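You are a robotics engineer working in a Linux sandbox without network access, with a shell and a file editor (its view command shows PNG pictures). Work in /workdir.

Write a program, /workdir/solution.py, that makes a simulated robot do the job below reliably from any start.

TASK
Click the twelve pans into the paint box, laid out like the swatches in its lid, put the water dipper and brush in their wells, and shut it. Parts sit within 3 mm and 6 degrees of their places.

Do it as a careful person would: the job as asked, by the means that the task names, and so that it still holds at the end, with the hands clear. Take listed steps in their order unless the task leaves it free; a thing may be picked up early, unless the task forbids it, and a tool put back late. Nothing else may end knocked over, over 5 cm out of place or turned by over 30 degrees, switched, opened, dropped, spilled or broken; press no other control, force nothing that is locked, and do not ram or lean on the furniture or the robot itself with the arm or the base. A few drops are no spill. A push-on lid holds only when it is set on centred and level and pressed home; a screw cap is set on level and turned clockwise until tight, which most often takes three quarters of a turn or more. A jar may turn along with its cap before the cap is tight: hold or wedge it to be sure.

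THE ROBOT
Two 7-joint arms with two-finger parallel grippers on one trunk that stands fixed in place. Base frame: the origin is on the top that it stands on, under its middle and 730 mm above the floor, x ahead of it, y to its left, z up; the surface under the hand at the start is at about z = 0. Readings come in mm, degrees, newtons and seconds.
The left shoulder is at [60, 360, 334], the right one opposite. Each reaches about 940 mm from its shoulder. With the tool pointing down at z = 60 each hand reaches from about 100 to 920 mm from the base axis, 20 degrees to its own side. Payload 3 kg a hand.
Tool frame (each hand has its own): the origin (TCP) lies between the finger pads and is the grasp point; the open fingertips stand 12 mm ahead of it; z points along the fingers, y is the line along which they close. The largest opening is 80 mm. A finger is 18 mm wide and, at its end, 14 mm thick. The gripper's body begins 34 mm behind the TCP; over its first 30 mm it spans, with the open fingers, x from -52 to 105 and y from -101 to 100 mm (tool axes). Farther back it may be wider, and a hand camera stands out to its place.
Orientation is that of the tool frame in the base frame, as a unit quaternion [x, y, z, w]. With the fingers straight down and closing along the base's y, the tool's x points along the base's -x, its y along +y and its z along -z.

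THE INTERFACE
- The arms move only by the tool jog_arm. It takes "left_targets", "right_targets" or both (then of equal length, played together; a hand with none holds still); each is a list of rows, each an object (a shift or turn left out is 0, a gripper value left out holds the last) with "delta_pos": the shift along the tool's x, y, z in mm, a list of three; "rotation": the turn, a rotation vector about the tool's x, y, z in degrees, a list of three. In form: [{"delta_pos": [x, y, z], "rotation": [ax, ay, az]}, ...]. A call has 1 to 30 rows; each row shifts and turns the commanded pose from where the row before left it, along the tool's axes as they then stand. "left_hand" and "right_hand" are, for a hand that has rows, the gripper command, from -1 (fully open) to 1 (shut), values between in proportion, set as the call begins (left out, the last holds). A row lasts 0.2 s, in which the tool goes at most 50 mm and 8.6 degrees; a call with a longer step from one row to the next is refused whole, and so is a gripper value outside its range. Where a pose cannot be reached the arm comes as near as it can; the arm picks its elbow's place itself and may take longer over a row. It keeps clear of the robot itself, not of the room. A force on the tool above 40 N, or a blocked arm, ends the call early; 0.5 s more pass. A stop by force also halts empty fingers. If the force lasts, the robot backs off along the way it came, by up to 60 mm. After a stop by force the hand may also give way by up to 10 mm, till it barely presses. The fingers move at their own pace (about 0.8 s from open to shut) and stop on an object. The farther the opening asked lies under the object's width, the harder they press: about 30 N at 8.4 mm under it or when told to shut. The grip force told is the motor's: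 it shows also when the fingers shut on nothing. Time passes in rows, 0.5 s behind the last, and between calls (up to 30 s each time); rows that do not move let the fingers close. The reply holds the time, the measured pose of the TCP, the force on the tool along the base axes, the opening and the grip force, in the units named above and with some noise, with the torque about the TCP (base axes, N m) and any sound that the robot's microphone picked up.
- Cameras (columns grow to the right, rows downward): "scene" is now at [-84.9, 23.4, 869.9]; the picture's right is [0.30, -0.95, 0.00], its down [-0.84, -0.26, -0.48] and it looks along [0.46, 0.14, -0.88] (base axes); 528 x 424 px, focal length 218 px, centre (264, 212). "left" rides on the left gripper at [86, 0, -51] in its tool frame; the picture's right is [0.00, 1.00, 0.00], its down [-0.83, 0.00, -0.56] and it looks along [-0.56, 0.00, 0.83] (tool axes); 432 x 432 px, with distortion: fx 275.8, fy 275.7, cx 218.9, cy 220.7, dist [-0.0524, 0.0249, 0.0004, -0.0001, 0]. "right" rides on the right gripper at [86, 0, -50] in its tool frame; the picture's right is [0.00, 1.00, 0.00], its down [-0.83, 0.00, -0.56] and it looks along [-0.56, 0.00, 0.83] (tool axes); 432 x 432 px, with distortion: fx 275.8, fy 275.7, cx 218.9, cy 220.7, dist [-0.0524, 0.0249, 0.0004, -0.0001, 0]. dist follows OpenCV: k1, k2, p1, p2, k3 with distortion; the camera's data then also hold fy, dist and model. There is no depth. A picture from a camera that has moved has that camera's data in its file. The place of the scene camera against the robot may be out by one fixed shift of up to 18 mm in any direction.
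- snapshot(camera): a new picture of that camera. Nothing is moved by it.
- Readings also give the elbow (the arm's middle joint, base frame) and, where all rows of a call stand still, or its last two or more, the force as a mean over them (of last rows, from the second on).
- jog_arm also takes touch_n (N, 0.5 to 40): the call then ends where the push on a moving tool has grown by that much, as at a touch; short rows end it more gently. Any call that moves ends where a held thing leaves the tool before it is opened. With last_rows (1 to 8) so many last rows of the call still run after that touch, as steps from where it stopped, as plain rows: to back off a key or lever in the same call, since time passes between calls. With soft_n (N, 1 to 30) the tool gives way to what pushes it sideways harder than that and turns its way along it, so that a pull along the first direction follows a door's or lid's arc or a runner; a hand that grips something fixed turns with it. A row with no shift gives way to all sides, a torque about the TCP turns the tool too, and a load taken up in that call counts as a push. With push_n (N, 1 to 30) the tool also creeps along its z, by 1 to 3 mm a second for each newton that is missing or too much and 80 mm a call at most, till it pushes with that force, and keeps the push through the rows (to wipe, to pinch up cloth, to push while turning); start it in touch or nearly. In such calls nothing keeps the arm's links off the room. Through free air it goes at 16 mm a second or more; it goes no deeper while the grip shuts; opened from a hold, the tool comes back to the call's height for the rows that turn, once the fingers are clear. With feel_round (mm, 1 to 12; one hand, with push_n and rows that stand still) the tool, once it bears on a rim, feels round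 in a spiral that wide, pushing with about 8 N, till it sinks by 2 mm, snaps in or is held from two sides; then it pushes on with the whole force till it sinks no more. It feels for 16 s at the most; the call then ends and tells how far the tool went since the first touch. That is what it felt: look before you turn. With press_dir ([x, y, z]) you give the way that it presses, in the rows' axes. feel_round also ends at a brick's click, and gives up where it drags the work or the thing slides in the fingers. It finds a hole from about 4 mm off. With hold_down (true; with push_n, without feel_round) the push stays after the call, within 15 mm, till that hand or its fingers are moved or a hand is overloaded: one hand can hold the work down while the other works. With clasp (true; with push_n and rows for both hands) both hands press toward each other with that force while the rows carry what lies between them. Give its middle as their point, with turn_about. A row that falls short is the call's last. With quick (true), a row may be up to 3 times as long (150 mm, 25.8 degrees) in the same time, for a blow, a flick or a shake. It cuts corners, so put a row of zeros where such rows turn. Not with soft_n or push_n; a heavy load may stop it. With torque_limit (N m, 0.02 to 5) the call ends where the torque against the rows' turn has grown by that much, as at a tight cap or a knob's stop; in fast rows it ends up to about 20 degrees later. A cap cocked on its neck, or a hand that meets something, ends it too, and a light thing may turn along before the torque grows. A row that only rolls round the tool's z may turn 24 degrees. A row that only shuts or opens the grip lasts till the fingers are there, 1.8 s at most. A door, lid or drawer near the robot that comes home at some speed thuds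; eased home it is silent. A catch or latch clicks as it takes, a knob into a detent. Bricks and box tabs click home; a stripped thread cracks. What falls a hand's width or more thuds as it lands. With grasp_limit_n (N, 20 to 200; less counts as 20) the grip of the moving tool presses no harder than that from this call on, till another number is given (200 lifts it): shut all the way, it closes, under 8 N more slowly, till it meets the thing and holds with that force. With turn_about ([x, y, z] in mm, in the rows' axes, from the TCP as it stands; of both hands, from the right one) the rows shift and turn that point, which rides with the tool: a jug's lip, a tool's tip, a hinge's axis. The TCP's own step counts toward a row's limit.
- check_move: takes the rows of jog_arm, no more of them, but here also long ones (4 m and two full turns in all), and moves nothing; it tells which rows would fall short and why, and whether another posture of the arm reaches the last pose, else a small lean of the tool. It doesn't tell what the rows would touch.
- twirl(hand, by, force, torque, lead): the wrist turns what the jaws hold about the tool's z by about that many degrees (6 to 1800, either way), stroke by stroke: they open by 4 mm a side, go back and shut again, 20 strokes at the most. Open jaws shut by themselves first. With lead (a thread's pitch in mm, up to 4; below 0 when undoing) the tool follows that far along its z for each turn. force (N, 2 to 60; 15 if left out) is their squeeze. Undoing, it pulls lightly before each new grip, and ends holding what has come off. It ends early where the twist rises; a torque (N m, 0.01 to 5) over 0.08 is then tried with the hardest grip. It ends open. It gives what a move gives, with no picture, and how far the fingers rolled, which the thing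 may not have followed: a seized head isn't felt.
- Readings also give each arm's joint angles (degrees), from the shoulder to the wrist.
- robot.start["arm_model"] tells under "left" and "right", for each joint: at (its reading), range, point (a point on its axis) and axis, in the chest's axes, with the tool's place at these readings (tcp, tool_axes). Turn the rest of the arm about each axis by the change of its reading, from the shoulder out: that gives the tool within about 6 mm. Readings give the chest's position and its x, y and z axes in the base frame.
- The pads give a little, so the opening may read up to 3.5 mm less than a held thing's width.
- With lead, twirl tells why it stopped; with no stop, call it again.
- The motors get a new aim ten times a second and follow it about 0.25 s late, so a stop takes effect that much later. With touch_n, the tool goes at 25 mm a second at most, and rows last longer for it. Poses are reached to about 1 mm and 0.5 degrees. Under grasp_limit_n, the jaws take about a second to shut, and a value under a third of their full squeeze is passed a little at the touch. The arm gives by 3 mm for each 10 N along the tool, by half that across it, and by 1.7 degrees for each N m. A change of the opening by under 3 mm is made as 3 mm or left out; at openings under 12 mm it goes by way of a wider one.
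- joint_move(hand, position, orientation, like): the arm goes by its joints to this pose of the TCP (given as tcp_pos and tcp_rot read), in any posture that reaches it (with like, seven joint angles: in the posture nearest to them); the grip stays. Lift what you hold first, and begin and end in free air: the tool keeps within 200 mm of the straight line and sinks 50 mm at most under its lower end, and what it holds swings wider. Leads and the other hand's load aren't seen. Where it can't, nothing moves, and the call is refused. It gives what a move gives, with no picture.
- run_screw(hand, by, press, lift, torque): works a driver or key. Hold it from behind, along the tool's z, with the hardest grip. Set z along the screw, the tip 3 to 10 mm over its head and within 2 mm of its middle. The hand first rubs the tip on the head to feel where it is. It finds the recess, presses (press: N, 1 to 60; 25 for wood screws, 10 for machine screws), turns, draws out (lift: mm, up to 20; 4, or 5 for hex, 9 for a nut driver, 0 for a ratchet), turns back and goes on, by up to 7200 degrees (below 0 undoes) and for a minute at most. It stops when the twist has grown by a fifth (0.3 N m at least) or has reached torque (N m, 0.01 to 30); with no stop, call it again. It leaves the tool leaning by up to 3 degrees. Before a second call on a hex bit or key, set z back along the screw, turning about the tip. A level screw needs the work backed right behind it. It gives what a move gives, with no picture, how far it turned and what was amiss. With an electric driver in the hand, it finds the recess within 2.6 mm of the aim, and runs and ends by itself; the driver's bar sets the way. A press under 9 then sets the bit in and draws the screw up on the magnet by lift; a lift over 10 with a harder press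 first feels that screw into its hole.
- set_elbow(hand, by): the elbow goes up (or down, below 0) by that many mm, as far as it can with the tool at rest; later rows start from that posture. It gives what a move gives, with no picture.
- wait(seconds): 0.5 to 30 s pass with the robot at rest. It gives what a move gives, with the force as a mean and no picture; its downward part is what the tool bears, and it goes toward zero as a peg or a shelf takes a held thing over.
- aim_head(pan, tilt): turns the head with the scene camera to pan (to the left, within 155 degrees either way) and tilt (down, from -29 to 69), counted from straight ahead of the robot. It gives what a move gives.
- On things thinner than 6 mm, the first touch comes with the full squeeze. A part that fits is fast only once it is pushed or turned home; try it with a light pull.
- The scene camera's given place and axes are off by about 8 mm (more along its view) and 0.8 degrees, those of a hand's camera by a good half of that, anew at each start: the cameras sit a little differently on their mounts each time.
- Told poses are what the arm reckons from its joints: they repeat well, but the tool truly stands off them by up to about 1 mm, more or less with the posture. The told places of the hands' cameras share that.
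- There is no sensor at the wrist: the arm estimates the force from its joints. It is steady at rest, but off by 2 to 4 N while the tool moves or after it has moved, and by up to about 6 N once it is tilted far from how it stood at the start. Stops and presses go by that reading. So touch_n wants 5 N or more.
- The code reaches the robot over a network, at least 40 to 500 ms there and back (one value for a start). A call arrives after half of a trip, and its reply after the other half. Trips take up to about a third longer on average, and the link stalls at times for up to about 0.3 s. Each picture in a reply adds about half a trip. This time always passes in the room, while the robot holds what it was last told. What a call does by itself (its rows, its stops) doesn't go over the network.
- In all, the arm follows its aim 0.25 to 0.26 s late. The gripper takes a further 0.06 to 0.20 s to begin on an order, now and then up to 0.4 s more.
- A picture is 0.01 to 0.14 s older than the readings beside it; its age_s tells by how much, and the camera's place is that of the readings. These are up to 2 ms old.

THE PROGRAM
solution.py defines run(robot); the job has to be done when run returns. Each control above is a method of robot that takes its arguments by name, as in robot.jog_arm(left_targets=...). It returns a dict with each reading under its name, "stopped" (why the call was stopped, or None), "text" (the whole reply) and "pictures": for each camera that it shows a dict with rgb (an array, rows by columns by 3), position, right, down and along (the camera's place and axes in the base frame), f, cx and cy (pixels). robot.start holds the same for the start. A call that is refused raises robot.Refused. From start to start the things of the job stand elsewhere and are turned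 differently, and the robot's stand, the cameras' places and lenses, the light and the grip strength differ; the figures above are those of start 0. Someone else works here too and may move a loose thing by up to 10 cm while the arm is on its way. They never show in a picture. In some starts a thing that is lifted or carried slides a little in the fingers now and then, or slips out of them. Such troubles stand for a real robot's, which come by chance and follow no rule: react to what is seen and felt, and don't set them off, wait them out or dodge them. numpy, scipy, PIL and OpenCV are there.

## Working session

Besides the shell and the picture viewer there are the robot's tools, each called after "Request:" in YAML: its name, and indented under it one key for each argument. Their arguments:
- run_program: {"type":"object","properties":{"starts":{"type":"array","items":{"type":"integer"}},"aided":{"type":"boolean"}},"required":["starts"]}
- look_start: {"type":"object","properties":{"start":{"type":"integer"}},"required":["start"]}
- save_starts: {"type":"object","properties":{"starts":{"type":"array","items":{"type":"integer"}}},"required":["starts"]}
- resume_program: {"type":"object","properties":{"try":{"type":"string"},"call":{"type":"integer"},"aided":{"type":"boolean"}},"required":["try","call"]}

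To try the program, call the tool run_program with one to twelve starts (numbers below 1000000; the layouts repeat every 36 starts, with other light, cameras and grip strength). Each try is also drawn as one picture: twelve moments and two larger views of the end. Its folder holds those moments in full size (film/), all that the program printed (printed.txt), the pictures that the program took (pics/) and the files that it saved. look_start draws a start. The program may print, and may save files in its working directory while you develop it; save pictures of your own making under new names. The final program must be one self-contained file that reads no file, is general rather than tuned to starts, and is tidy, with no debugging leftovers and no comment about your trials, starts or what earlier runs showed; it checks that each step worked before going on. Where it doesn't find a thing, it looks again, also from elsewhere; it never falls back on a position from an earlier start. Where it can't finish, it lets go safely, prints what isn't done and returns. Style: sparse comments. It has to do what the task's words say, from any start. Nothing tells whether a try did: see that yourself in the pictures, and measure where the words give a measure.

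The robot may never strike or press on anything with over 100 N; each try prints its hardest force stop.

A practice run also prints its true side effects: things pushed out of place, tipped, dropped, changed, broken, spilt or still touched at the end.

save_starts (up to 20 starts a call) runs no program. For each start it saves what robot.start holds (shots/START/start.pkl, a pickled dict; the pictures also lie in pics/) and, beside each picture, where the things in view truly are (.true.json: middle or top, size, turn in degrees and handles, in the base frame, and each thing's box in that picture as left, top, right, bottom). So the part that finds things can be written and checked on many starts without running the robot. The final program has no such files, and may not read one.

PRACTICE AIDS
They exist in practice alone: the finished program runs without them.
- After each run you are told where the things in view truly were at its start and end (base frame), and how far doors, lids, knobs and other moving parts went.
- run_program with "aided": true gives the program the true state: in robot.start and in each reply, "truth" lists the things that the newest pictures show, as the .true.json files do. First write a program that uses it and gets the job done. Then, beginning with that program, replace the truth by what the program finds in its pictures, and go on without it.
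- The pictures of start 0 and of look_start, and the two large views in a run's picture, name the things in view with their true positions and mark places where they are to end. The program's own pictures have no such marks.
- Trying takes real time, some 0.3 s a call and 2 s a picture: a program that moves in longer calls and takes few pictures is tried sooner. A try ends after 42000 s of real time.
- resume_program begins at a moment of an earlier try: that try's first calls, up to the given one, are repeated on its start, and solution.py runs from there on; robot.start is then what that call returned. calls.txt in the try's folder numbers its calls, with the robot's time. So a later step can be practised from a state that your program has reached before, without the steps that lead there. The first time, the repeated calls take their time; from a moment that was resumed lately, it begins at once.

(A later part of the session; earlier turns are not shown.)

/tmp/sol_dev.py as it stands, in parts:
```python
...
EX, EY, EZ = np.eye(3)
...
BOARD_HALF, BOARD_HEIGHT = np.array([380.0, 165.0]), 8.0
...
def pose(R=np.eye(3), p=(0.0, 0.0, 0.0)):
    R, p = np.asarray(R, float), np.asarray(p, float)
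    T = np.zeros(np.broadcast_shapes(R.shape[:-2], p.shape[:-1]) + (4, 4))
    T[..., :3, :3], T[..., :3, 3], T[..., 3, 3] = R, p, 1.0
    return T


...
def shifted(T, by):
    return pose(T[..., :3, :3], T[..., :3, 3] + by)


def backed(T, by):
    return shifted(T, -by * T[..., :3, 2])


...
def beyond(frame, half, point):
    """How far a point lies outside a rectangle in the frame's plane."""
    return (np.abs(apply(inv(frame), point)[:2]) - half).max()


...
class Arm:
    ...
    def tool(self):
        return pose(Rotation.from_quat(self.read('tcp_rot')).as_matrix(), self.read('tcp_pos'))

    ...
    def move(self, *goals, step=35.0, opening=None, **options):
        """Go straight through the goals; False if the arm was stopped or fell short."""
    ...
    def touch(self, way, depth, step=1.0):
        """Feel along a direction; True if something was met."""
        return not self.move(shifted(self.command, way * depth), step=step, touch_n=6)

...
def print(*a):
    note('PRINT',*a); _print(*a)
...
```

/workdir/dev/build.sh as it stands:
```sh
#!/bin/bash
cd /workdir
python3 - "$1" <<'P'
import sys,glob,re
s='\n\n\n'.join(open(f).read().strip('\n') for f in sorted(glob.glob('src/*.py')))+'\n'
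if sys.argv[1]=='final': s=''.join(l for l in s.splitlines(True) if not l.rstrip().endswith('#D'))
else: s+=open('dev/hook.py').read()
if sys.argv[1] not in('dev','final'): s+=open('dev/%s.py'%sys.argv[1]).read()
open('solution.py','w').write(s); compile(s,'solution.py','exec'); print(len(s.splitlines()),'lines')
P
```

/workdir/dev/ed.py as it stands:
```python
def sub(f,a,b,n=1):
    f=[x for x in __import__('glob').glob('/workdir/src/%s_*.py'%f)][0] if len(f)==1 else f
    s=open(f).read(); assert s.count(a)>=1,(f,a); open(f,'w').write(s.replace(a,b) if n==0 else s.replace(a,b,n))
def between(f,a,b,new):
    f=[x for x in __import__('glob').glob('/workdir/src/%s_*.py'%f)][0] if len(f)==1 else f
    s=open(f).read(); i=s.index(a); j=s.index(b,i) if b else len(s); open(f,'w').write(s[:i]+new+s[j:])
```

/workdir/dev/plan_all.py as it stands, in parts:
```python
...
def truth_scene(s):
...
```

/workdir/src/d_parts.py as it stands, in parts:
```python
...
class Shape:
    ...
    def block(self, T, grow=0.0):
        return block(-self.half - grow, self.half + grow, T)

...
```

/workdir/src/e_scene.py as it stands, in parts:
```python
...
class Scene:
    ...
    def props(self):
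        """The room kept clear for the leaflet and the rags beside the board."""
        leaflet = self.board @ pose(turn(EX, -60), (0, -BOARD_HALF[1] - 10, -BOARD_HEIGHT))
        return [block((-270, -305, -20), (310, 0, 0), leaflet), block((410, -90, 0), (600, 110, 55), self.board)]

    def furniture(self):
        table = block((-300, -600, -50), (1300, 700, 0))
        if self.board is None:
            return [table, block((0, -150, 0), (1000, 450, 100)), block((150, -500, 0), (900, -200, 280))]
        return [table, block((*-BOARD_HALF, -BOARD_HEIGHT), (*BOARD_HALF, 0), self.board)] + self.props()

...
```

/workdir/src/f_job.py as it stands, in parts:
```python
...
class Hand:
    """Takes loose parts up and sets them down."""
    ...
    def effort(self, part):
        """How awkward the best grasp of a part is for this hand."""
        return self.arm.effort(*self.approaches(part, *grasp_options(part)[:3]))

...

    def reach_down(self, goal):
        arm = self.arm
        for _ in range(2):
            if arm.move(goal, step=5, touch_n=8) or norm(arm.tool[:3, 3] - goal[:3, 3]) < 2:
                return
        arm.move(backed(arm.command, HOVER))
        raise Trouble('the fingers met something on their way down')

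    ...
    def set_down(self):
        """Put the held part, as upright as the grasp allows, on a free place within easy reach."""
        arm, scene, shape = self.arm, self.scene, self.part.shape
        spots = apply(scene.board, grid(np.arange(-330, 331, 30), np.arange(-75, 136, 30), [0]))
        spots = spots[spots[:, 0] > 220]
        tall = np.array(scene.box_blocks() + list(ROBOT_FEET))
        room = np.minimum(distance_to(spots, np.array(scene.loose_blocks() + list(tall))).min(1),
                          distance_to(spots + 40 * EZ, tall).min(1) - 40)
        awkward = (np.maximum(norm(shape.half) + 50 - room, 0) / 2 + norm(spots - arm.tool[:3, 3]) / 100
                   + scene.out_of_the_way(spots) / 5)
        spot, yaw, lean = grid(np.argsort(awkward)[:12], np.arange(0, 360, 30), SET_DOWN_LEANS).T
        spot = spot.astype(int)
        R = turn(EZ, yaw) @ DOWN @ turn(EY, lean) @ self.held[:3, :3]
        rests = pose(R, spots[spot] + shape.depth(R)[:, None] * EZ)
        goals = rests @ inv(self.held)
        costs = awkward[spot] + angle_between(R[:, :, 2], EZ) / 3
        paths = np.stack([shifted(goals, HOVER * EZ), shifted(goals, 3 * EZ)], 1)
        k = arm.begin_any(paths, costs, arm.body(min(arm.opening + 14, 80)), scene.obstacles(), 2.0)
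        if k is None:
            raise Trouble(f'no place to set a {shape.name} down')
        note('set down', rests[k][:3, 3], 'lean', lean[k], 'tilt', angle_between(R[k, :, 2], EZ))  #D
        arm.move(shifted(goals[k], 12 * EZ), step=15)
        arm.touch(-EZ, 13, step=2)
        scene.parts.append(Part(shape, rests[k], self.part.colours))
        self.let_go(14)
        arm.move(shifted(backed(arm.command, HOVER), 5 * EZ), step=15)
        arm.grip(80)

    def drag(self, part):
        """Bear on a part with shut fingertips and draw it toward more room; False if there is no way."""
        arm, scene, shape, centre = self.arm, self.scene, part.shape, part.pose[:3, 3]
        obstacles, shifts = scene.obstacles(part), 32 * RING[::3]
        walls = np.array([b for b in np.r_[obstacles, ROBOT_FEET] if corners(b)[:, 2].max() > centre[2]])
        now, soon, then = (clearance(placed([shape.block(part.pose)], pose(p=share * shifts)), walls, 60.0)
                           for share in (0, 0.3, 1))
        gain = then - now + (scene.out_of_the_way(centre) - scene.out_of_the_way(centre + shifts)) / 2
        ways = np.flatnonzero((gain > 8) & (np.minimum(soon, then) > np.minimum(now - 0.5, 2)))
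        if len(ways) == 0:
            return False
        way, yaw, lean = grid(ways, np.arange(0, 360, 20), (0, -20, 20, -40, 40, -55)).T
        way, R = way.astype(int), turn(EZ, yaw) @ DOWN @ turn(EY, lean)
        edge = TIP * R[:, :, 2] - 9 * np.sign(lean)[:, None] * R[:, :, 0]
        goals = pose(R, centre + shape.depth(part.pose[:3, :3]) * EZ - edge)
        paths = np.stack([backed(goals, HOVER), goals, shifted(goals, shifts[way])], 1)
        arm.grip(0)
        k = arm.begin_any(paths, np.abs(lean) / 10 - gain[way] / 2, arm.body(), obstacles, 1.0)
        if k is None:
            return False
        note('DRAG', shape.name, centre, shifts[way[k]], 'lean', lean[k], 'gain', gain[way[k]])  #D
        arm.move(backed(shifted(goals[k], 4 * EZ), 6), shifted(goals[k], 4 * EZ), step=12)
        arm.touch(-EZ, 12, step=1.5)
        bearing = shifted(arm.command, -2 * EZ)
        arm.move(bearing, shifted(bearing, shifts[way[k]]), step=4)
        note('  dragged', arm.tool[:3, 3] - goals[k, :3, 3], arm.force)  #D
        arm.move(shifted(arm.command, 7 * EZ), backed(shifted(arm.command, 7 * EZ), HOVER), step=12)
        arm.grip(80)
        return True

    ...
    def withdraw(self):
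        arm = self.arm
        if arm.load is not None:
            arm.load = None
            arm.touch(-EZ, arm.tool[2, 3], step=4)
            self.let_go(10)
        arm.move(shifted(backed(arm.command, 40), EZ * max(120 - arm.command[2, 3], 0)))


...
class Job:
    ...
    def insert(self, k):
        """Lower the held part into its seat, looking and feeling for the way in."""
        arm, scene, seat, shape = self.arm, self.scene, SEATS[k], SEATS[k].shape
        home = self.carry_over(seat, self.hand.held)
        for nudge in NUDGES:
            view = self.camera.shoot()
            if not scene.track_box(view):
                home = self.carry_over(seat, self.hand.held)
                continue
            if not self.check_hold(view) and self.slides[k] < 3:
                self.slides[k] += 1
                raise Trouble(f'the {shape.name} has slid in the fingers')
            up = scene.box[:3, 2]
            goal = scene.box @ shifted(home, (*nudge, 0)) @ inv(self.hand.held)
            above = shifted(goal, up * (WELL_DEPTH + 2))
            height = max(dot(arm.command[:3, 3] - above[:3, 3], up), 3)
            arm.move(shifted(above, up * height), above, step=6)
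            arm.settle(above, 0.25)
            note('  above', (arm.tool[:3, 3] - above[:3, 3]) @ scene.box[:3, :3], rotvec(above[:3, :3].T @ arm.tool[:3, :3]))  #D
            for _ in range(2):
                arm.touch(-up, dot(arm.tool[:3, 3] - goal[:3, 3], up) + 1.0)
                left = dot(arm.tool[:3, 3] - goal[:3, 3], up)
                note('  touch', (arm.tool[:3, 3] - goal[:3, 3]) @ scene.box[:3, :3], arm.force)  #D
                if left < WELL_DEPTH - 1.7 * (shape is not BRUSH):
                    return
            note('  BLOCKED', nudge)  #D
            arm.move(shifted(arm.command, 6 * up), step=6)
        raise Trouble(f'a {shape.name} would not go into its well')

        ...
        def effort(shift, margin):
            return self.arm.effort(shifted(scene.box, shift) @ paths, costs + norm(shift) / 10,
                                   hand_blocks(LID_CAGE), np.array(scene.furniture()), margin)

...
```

```bash
cd /workdir && cat > dev/pad_eval.py <<'E'
import sys; sys.path.insert(0,'/workdir/dev')
from plan_all import *
def go(s):
    sc=truth_scene(s); h=Hand(sc,sc.arm); out=[]; base=sc.furniture
    for p in sc.parts:
        if -15<beyond(sc.board,BOARD_HALF,p.pose[:3,3])<45:
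            e=[]
            for pad in (0,1.5):
                f=base(); f[1]=block((*-BOARD_HALF-pad,-BOARD_HEIGHT),(*BOARD_HALF+pad,0),sc.board); sc.furniture=lambda f=f:f
                e.append(h.effort(p))
            out.append((s,p.name[:5],*np.round(e,1).tolist()))
    return out
if __name__=='__main__':
    from multiprocessing import Pool
    with Pool(2) as p: R=sum(p.map(go,range(36)),[])
    print(len(R),[r for r in R if r[3]>r[2]+1 or np.isinf(r[3])])
E
OMP_NUM_THREADS=1 timeout 570 python3 dev/pad_eval.py
python3 - <<'E'
import sys; sys.path.insert(0,'dev')
from ed import *
sub('e',"        return [table, block((*-BOARD_HALF, -BOARD_HEIGHT), (*BOARD_HALF, 0), self.board)] + self.props()",
"        half = BOARD_HALF + 1.5\n        return [table, block((*-half, -BOARD_HEIGHT), (*half, 0), self.board)] + self.props()")
sub('f',"""    def reach_down(self, goal):
        arm = self.arm
        for _ in range(2):
            if arm.move(goal, step=5, touch_n=8)""","""    def reach_down(self, goal):
        \"\"\"Creep to the goal, as a stop takes effect late.\"\"\"
        arm = self.arm
        for _ in range(2):
            if arm.move(goal, step=1.5, touch_n=8)""")
sub('f',"""        arm.move(shifted(goals[k], 12 * EZ), step=15)
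        arm.touch(-EZ, 13, step=2)""","""        arm.move(shifted(goals[k], 18 * EZ), step=15)
        arm.touch(-EZ, 19, step=1.5)""")
sub('f',"""        arm.move(backed(shifted(goals[k], 4 * EZ), 6), shifted(goals[k], 4 * EZ), step=12)
        arm.touch(-EZ, 12, step=1.5)""","""        arm.move(backed(shifted(goals[k], 7 * EZ), 6), shifted(goals[k], 7 * EZ), step=12)
        arm.touch(-EZ, 15)""")
sub('f',"arm.touch(-EZ, arm.tool[2, 3], step=4)","arm.touch(-EZ, arm.tool[2, 3], step=1.5)")
sub('f',"""            arm.move(shifted(above, up * height), above, step=6)
""","""            arm.move(shifted(above, up * height), step=6)
            self.hand.reach_down(above)
""")
E
dev/build.sh dev; grep -h "passed its limit at" runs/0[23]*/notes.txt | grep -o "limit at [0-9]* N" | sort | uniq -c
```

```text
80 [(8, 'teal ', 22.4, 25.2), (13, 'red p', 18.0, 20.5), (20, 'brown', 6.8, 15.8), (29, 'yello', 7.4, 15.4)]
2023 lines
      2 limit at 40 N
      1 limit at 72 N
      1 limit at 82 N
```

```bash
cd /workdir && ls && ls dev src && wc -l src/*.py solution.py && cat dev/build.sh
```

```text
dev
pics
runs
shots
solution.py
src
start0
v
dev:
base.py
build.sh
cal_eval.py
calls.py
cam.py
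collect.py
dragtest.py
ed.py
exp_lid.py
expo.py
fault.py
flip_eval.py
gain_eval.py
geo.py
held.py
hook.py
lg.py
lidgap.py
lidmap.py
lidtest.py
lint.py
nt.sh
off.py
pad_eval.py
plan_all.py
plan_all2.py
pr.sh
pv.py
rep.py
seatmap.py
sheet.py
solution_run027.py
spots_eval.py
src_run020
src_run027
sw_burnt.py
sw_views.py
tray_eval.py
why.py

src:
a_geometry.py
b_arm.py
c_vision.py
d_parts.py
e_scene.py
f_job.py
   215 src/a_geometry.py
   307 src/b_arm.py
   281 src/c_vision.py
   248 src/d_parts.py
   332 src/e_scene.py
   597 src/f_job.py
  2023 solution.py
  4003 total
#!/bin/bash
cd /workdir
python3 - "$1" <<'P'
import sys,glob,re
s='\n\n\n'.join(open(f).read().strip('\n') for f in sorted(glob.glob('src/*.py')))+'\n'
if sys.argv[1]=='final': s=''.join(l for l in s.splitlines(True) if not l.rstrip().endswith('#D'))
else: s+=open('dev/hook.py').read()
if sys.argv[1] not in('dev','final'): s+=open('dev/%s.py'%sys.argv[1]).read()
open('solution.py','w').write(s); compile(s,'solution.py','exec'); print(len(s.splitlines()),'lines')
P
```

```bash
cd /workdir && cat src/b_arm.py
```

```text
# The arm

class Kinematics:
    """An arm's model, for many postures at once."""

    REST = np.array([0.0, 10.0, 0.0, 120.0, 0.0, 55.0, -45.0])
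    STIFFNESS = np.array([0.1, 0.1, 1.0, 0.1, 0.6, 0.2, 0.05])
    SEEDS = np.array([REST, (-50, 10, 15, 120, 60, 55, -45), (30, 10, -30, 120, -60, 55, -45),
                      (-35, 10, 45, 120, -30, 55, -45), (35, 10, -45, 120, 30, 55, -45)])
    STRAIGHTEST_ELBOW, STRAIGHTEST_WRIST, UPPER_ARM_ROLL, FOREARM_ROLL = 38.0, -12.0, 65.0, 150.0

    def __init__(self, start, side):
        model = start['arm_model'][side]
        chest = pose(np.array(start['chest axes']).T, start['chest position'])
        self.zero = np.array(model['at'])
        self.points = apply(chest, model['point'])
        self.axes = unit(np.array(model['axis']) @ chest[:3, :3].T)
        self.tool = chest @ pose(np.array(model['tool_axes']).T, model['tcp'])
        self.low, self.high = (np.array(model['range']) + [4, -4]).T
        self.low[3], self.low[5] = self.STRAIGHTEST_ELBOW, self.STRAIGHTEST_WRIST
        self.high[[2, 4]] = self.UPPER_ARM_ROLL, self.FOREARM_ROLL
        self.low[[2, 4]] = -self.high[[2, 4]]
        self.shoulder = self.points[1]
        self.trunk = np.r_[MAST, placed([*FOOT, PARKED_SHOULDER], pose(p=-self.shoulder * EY))]

    def forward(self, q):
        """Tool poses, joint points and joint axes."""
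        T, points, axes = np.eye(4)[None], [], []
        for i, (point, axis) in enumerate(zip(self.points, self.axes)):
            R = turn(axis, q[:, i] - self.zero[i])
            T = T @ pose(R, point - R @ point)
            points.append(T[:, :3, :3] @ point + T[:, :3, 3])
            axes.append(T[:, :3, :3] @ axis)
        return T @ self.tool, np.stack(points, 1), np.stack(axes, 1)

    def solve(self, goals, seeds, relax=0.25, rounds=40):
        """Postures for the goals, near to the seeds, and whether they reach them."""
        q = np.array(np.broadcast_to(seeds, (len(goals), 7)))
        for i in range(rounds + 1):
            T, points, axes = self.forward(q)
            miss = goals[:, :3, 3] - T[:, :3, 3]
            skew = rotvec(goals[:, :3, :3] @ np.swapaxes(T[:, :3, :3], 1, 2))
            if i == rounds:
                return q, (norm(miss) < 0.4) & (norm(skew) < 0.3)
            Jt = np.concatenate([np.cross(axes, T[:, None, :3, 3] - points) / 300, axes], axis=2)
            J = np.swapaxes(Jt, 1, 2)
            drift = (relax if i < rounds - 12 else 0) * self.STIFFNESS * (seeds - q)
            error = np.c_[np.degrees(miss / 300), skew] - dot(J, drift[:, None])
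            step = drift + (Jt @ np.linalg.solve(J @ Jt + 1e-3 * np.eye(6), error[..., None]))[..., 0]
            step /= np.maximum(np.abs(step).max(1, keepdims=True) / 25, 1)
            q = q + step
            if i < rounds - 30:
                q[:, 6] += dot(skew, axes[:, 6]) - dot(step, dot(axes, axes[:, 6:]))
                q[:, 6] = (q[:, 6] - self.REST[6] + 180) % 360 - 180 + self.REST[6]
            q = np.clip(q, self.low, self.high)

    def seeds(self, goals):
        """Starting postures (n, k, 7) with the arm facing each goal."""
        out = goals[:, :3, 3] - self.shoulder
        ahead = self.points[6] - self.shoulder
        swung = np.degrees(np.arctan2(out[:, 1], out[:, 0]) - np.arctan2(ahead[1], ahead[0]))
        q = np.tile(self.SEEDS, (len(goals), 1, 1))
        q[:, :, 0] += (self.zero[0] + swung * self.axes[0, 2])[:, None]
        return q

    def strain(self, q):
        room = np.minimum(q - self.low, self.high - q)
        overturned = np.maximum(np.abs(q[:, 4]) - 110, 0) / np.clip(q[:, 5] / 2, 2, 8)
        return (self.STIFFNESS * ((q - self.REST) / 45) ** 2 + 3 * np.exp(-room / 5)).sum(1) + overturned

    def link_gaps(self, q, obstacles):
        """How far balls round the elbow, the forearm and the wrist stay from the obstacles."""
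        _, points, axes = self.forward(q)
        elbow = [points[:, 3] + aside * axes[:, 3] for aside in (-55, 0, 55)]
        inward = axes[:, 4] * np.sign(dot(points[:, 3] - points[:, 4], axes[:, 4]))[:, None]
        forearm = [points[:, 4] + back * inward + aside * axes[:, 5]
                   for back in range(0, 301, 60) for aside in (0, 70) if back + aside < 310]
        return distance_to(np.stack(elbow + forearm, 1), np.r_[obstacles, self.trunk]).min((1, 2)) - 66


class Arm:
    """Moves one arm and keeps track of its commanded pose."""

    USUAL_STRAIN = 5.0

    def __init__(self, robot, side, obstacles):
        self.robot, self.side, self.obstacles = robot, side, obstacles
        self.model = Kinematics(robot.start, side)
        self.reading = robot.start
        self.command = self.tool
        self.load = None
        self.sounds = ''

    def read(self, name):
        return np.array(self.reading[f'{self.side}_{name}'])

    @property
    def tool(self):
        return pose(Rotation.from_quat(self.read('tcp_rot')).as_matrix(), self.read('tcp_pos'))

    @property
    def joints(self):
        return self.read('joint angles')

    @property
    def opening(self):
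        return float(self.read('opening'))

    @property
    def force(self):
        return self.read('wrist_force')

    def body(self, opening=None):
        hand = hand_blocks(self.opening if opening is None else opening)
        return hand if self.load is None else np.concatenate([hand, self.load[None]])

    def take_reply(self, reply):
        self.reading = reply
        self.sounds += ''.join(s for s in reply['text'].splitlines() if s.startswith('heard'))
        if reply['stopped'] or 'out of reach' in reply['text']:
            self.command = self.tool
        if self.load is not None and (self.opening < 3.5 or 'left the' in (reply['stopped'] or '')):
            self.load = None
            raise Dropped('the part slipped out of the fingers')

    def rows(self, goals, step):
        out, at = [], self.command
        for goal in goals:
            shift, spin = goal[:3, 3] - at[:3, 3], rotvec(at[:3, :3].T @ goal[:3, :3])
            n = int(max(1, np.ceil(norm(shift) / step), np.ceil(norm(spin) / 8)))
            for i in range(n):
                R = at[:3, :3] @ turn(spin, norm(spin) * i / n)
                out.append({'delta_pos': (shift @ R / n).tolist(), 'rotation': (spin / n).tolist()})
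            at = goal
        return out

    def move(self, *goals, step=35.0, opening=None, **options):
        """Go straight through the goals; False if the arm was stopped or fell short."""
        rows = self.rows(goals, step)
        if opening is not None:
            options[f'{self.side}_hand'] = float(np.clip(1 - opening / 40, -1, 1))
        for i in range(0, len(rows), 30):
            reply = self.robot.jog_arm(**{f'{self.side}_targets': rows[i:i + 30]}, **options)
            self.command = goals[-1]
            self.take_reply(reply)
            if reply['stopped'] or 'out of reach' in reply['text']:
                return False
        return True

    def in_reach(self, *goals):
        rows = self.rows(goals, 35.0)[:30]
        return 'fall short' not in self.robot.check_move(**{f'{self.side}_targets': rows})['text']

    def grip(self, opening):
        for _ in range(4):
            done = self.move(self.command, self.command, opening=opening)
            if done and (abs(self.opening - opening) < 1.5 or self.read('gripper_force') > 10):
                break

    def settle(self, goal, within, tries=5):
        """Bring the tool over the goal; a small hop breaks the joints' dead band."""
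        for _ in range(tries):
            miss = goal[:3, 3] - self.tool[:3, 3]
            if norm((miss @ goal[:3, :3])[:2]) < within and norm(miss) < 1.0:
                break
            aim = pose(goal[:3, :3], self.command[:3, 3] + miss * (0.5 if norm(miss) < 1.2 else 0.9))
            self.move(backed(aim, 2.5), aim)

    def gaps(self, tools, q, body, obstacles):
        return np.minimum(clearance(placed(body, tools), np.r_[obstacles, ROBOT_FEET]),
                          self.model.link_gaps(q, obstacles))

    def free_paths(self, paths, order, body, obstacles, margin):
        """Yield, in batches, those of the tool paths (n, k, 4, 4) that are near enough and free."""
        wrist = backed(paths, 207)[..., :3, 3] - self.model.shoulder
        along = dot(wrist, paths[..., :3, 2])
        stretch = np.hypot(along, np.sqrt(np.maximum(dot(wrist, wrist) - along ** 2, 0)) - 88)
        order = order[(stretch[order] < 716).all(1)]
        solid = np.concatenate([obstacles, ROBOT_FEET])
        body = np.broadcast_to(body, (len(paths),) + body.shape[-3:])
        for many in np.array_split(order, len(order) // 400 + 1):
            for k in reversed(range(paths.shape[1])):
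                many = many[clearance(placed(body[many], paths[many, k]), solid, margin + 1) > margin]
            yield from (many[i:i + 24] for i in range(0, len(many), 24))

    def choices(self, paths, costs, body, obstacles, margin):
        """Yield (total cost, index, first posture) for the paths that can be followed, the best first."""
        costs, model, found = np.asarray(costs, float), self.model, []
        for batch in self.free_paths(paths, np.argsort(costs, kind='stable'), body, obstacles, margin):
            while found and found[0][0] < costs[batch[0]] + self.USUAL_STRAIN:
                yield heapq.heappop(found)
            seeds = model.seeds(paths[batch, -1])
            index = np.repeat(batch, seeds.shape[1])
            q, good = model.solve(paths[index, -1], seeds.reshape(-1, 7))
            room = model.link_gaps(q, obstacles)
            strain = model.strain(q) + 3 * np.exp(-room / 15)
            good &= room > margin
            for k in reversed(range(paths.shape[1] - 1)):
                q, reached = model.solve(paths[index, k], q, 0, 10)
                good &= reached
                strain = np.maximum(strain, model.strain(q))
            total = np.where(good, costs[index] + strain + np.abs(q - self.joints).max(1) / 60, np.inf)
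            best = total.reshape(len(batch), -1).argmin(1) + seeds.shape[1] * np.arange(len(batch))
            for j in best[good[best]]:
                heapq.heappush(found, (total[j], index[j], q[j]))
        yield from sorted(found)

    def effort(self, paths, costs, body, obstacles, margin):
        return next((total for total, _, _ in self.choices(paths, costs, body, obstacles, margin)), np.inf)

    def lifted(self, T, height):
        """A pose above T, drawn back along the tool and out from the arm's own foot."""
        rise, out = max(height - T[2, 3], 0), (T[:3, 3] - self.model.shoulder) * LEVEL
        room = np.clip(260 + 0.4 * height - norm(out), 0, 2 * height)
        return shifted(T, rise * EZ - min(rise, 40) * T[:3, 2] * LEVEL + room * unit(out))

    def route(self, goal, posture):
        """The lowest free way up from here, over by the joints and down to the goal; or None."""
        body, obstacles = self.body(), self.obstacles()
        best, widest = None, 0.0
        for height in (0, 75, 105, 140, 190, 260, 340):
            legs = np.concatenate([np.linspace(T, self.lifted(T, height), 8) for T in (self.command, goal)])
            q, good = self.model.solve(legs, np.repeat([self.joints, posture], 8, 0), 0, 20)
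            if norm(legs[7, :3, 3] - legs[0, :3, 3]) < 1:
                q[:8], good[:8] = self.joints, True
            if not good[4:].all():
                continue
            across = np.linspace(q[7], q[15], 40)
            over = self.gaps(self.model.forward(across)[0], across, body, obstacles).min()
            straight = self.gaps(legs, q, body, obstacles).reshape(2, 8)
            if over > widest + 1 and (straight.min(1) > np.minimum(straight[:, 0] - 1, 2)).all():
                best, widest = (legs[7], legs[15], q[15]), over
            if widest > 18:
                break
        return best

    def swing_to(self, goal, posture):
        """Go by the joints, in two stages where the whole way is refused."""
        try:
            reply = self.robot.joint_move(hand=self.side, position=goal[:3, 3].tolist(), like=posture.tolist(),
                                          orientation=Rotation.from_matrix(goal[:3, :3]).as_quat().tolist())
        except self.robot.Refused:
            halfway = (self.joints + posture) / 2
            return (np.abs(posture - halfway).max() > 15
                    and self.swing_to(self.model.forward(halfway[None])[0][0], halfway)
                    and np.abs(self.joints - halfway).max() < 12 and self.swing_to(goal, posture))
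        self.command = goal
        self.take_reply(reply)
        return not reply['stopped']

    def travel(self, goal, posture):
        """Follow a route, planned anew after each rise; False if the arm did not get to its end."""
        for _ in range(4):
            route = self.route(goal, posture)
            if route is None:
                return False
            if norm(route[0][:3, 3] - self.command[:3, 3]) < 1:
                break
            self.move(route[0])
        else:
            return False
        _, there, posture = route
        near = np.abs(posture - self.joints).max() < 14
        if not (near and self.move(there)) and not self.swing_to(there, posture):
            return False
        if norm(there[:3, 3] - goal[:3, 3]) > 1:
            self.move(goal)
        if norm(self.tool[:3, 3] - self.command[:3, 3]) > 4:
            self.command = self.tool
        return norm(self.tool[:3, 3] - goal[:3, 3]) < 6

    def begin_any(self, paths, costs, body, obstacles, margin):
        """Go to the first pose of the cheapest path that can be followed, and tell its index."""
        tries = 0
        for _, index, posture in itertools.islice(self.choices(paths, costs, body, obstacles, margin), 80):
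            first, *rest = paths[index]
            before = self.reading
            if self.travel(first, posture) and (not rest or self.in_reach(*rest)):
                return index
            tries += self.reading is not before
            if tries == 10:
                break
        return None

    def park(self):
        """Raise the hand before its own shoulder, out of the other arm's way."""
        goals = pose(turn(EZ, [0, 60, -60]) @ DOWN, (350, self.model.shoulder[1], 560))
        if self.begin_any(goals[:, None], np.zeros(3), self.body(), self.obstacles(), 16.0) is None:
            raise Trouble(f'the {self.side} arm could not make way')

    def touch(self, way, depth, step=1.0):
        """Feel along a direction; True if something was met."""
        return not self.move(shifted(self.command, way * depth), step=step, touch_n=6)

    def press(self, way, sound, limit):
        """From a touch, press in steps till the sound comes, and give way to sideways force."""
        resting, start = self.force, self.command
        for _ in range(14):
            force = self.force - resting
            push = -dot(force, way)
            note('  press', force, self.force, self.tool[:3, 3], self.sounds)  #D
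            if sound in self.sounds or push > limit - 2 or norm(self.force) > 36:
                break
            deeper = np.clip((limit - push) / 6, 1.0, 3.0)
            if not self.move(shifted(self.command, way * deeper + 0.15 * (force + push * way)), step=1.5):
                break
        self.move(start, step=5)
```

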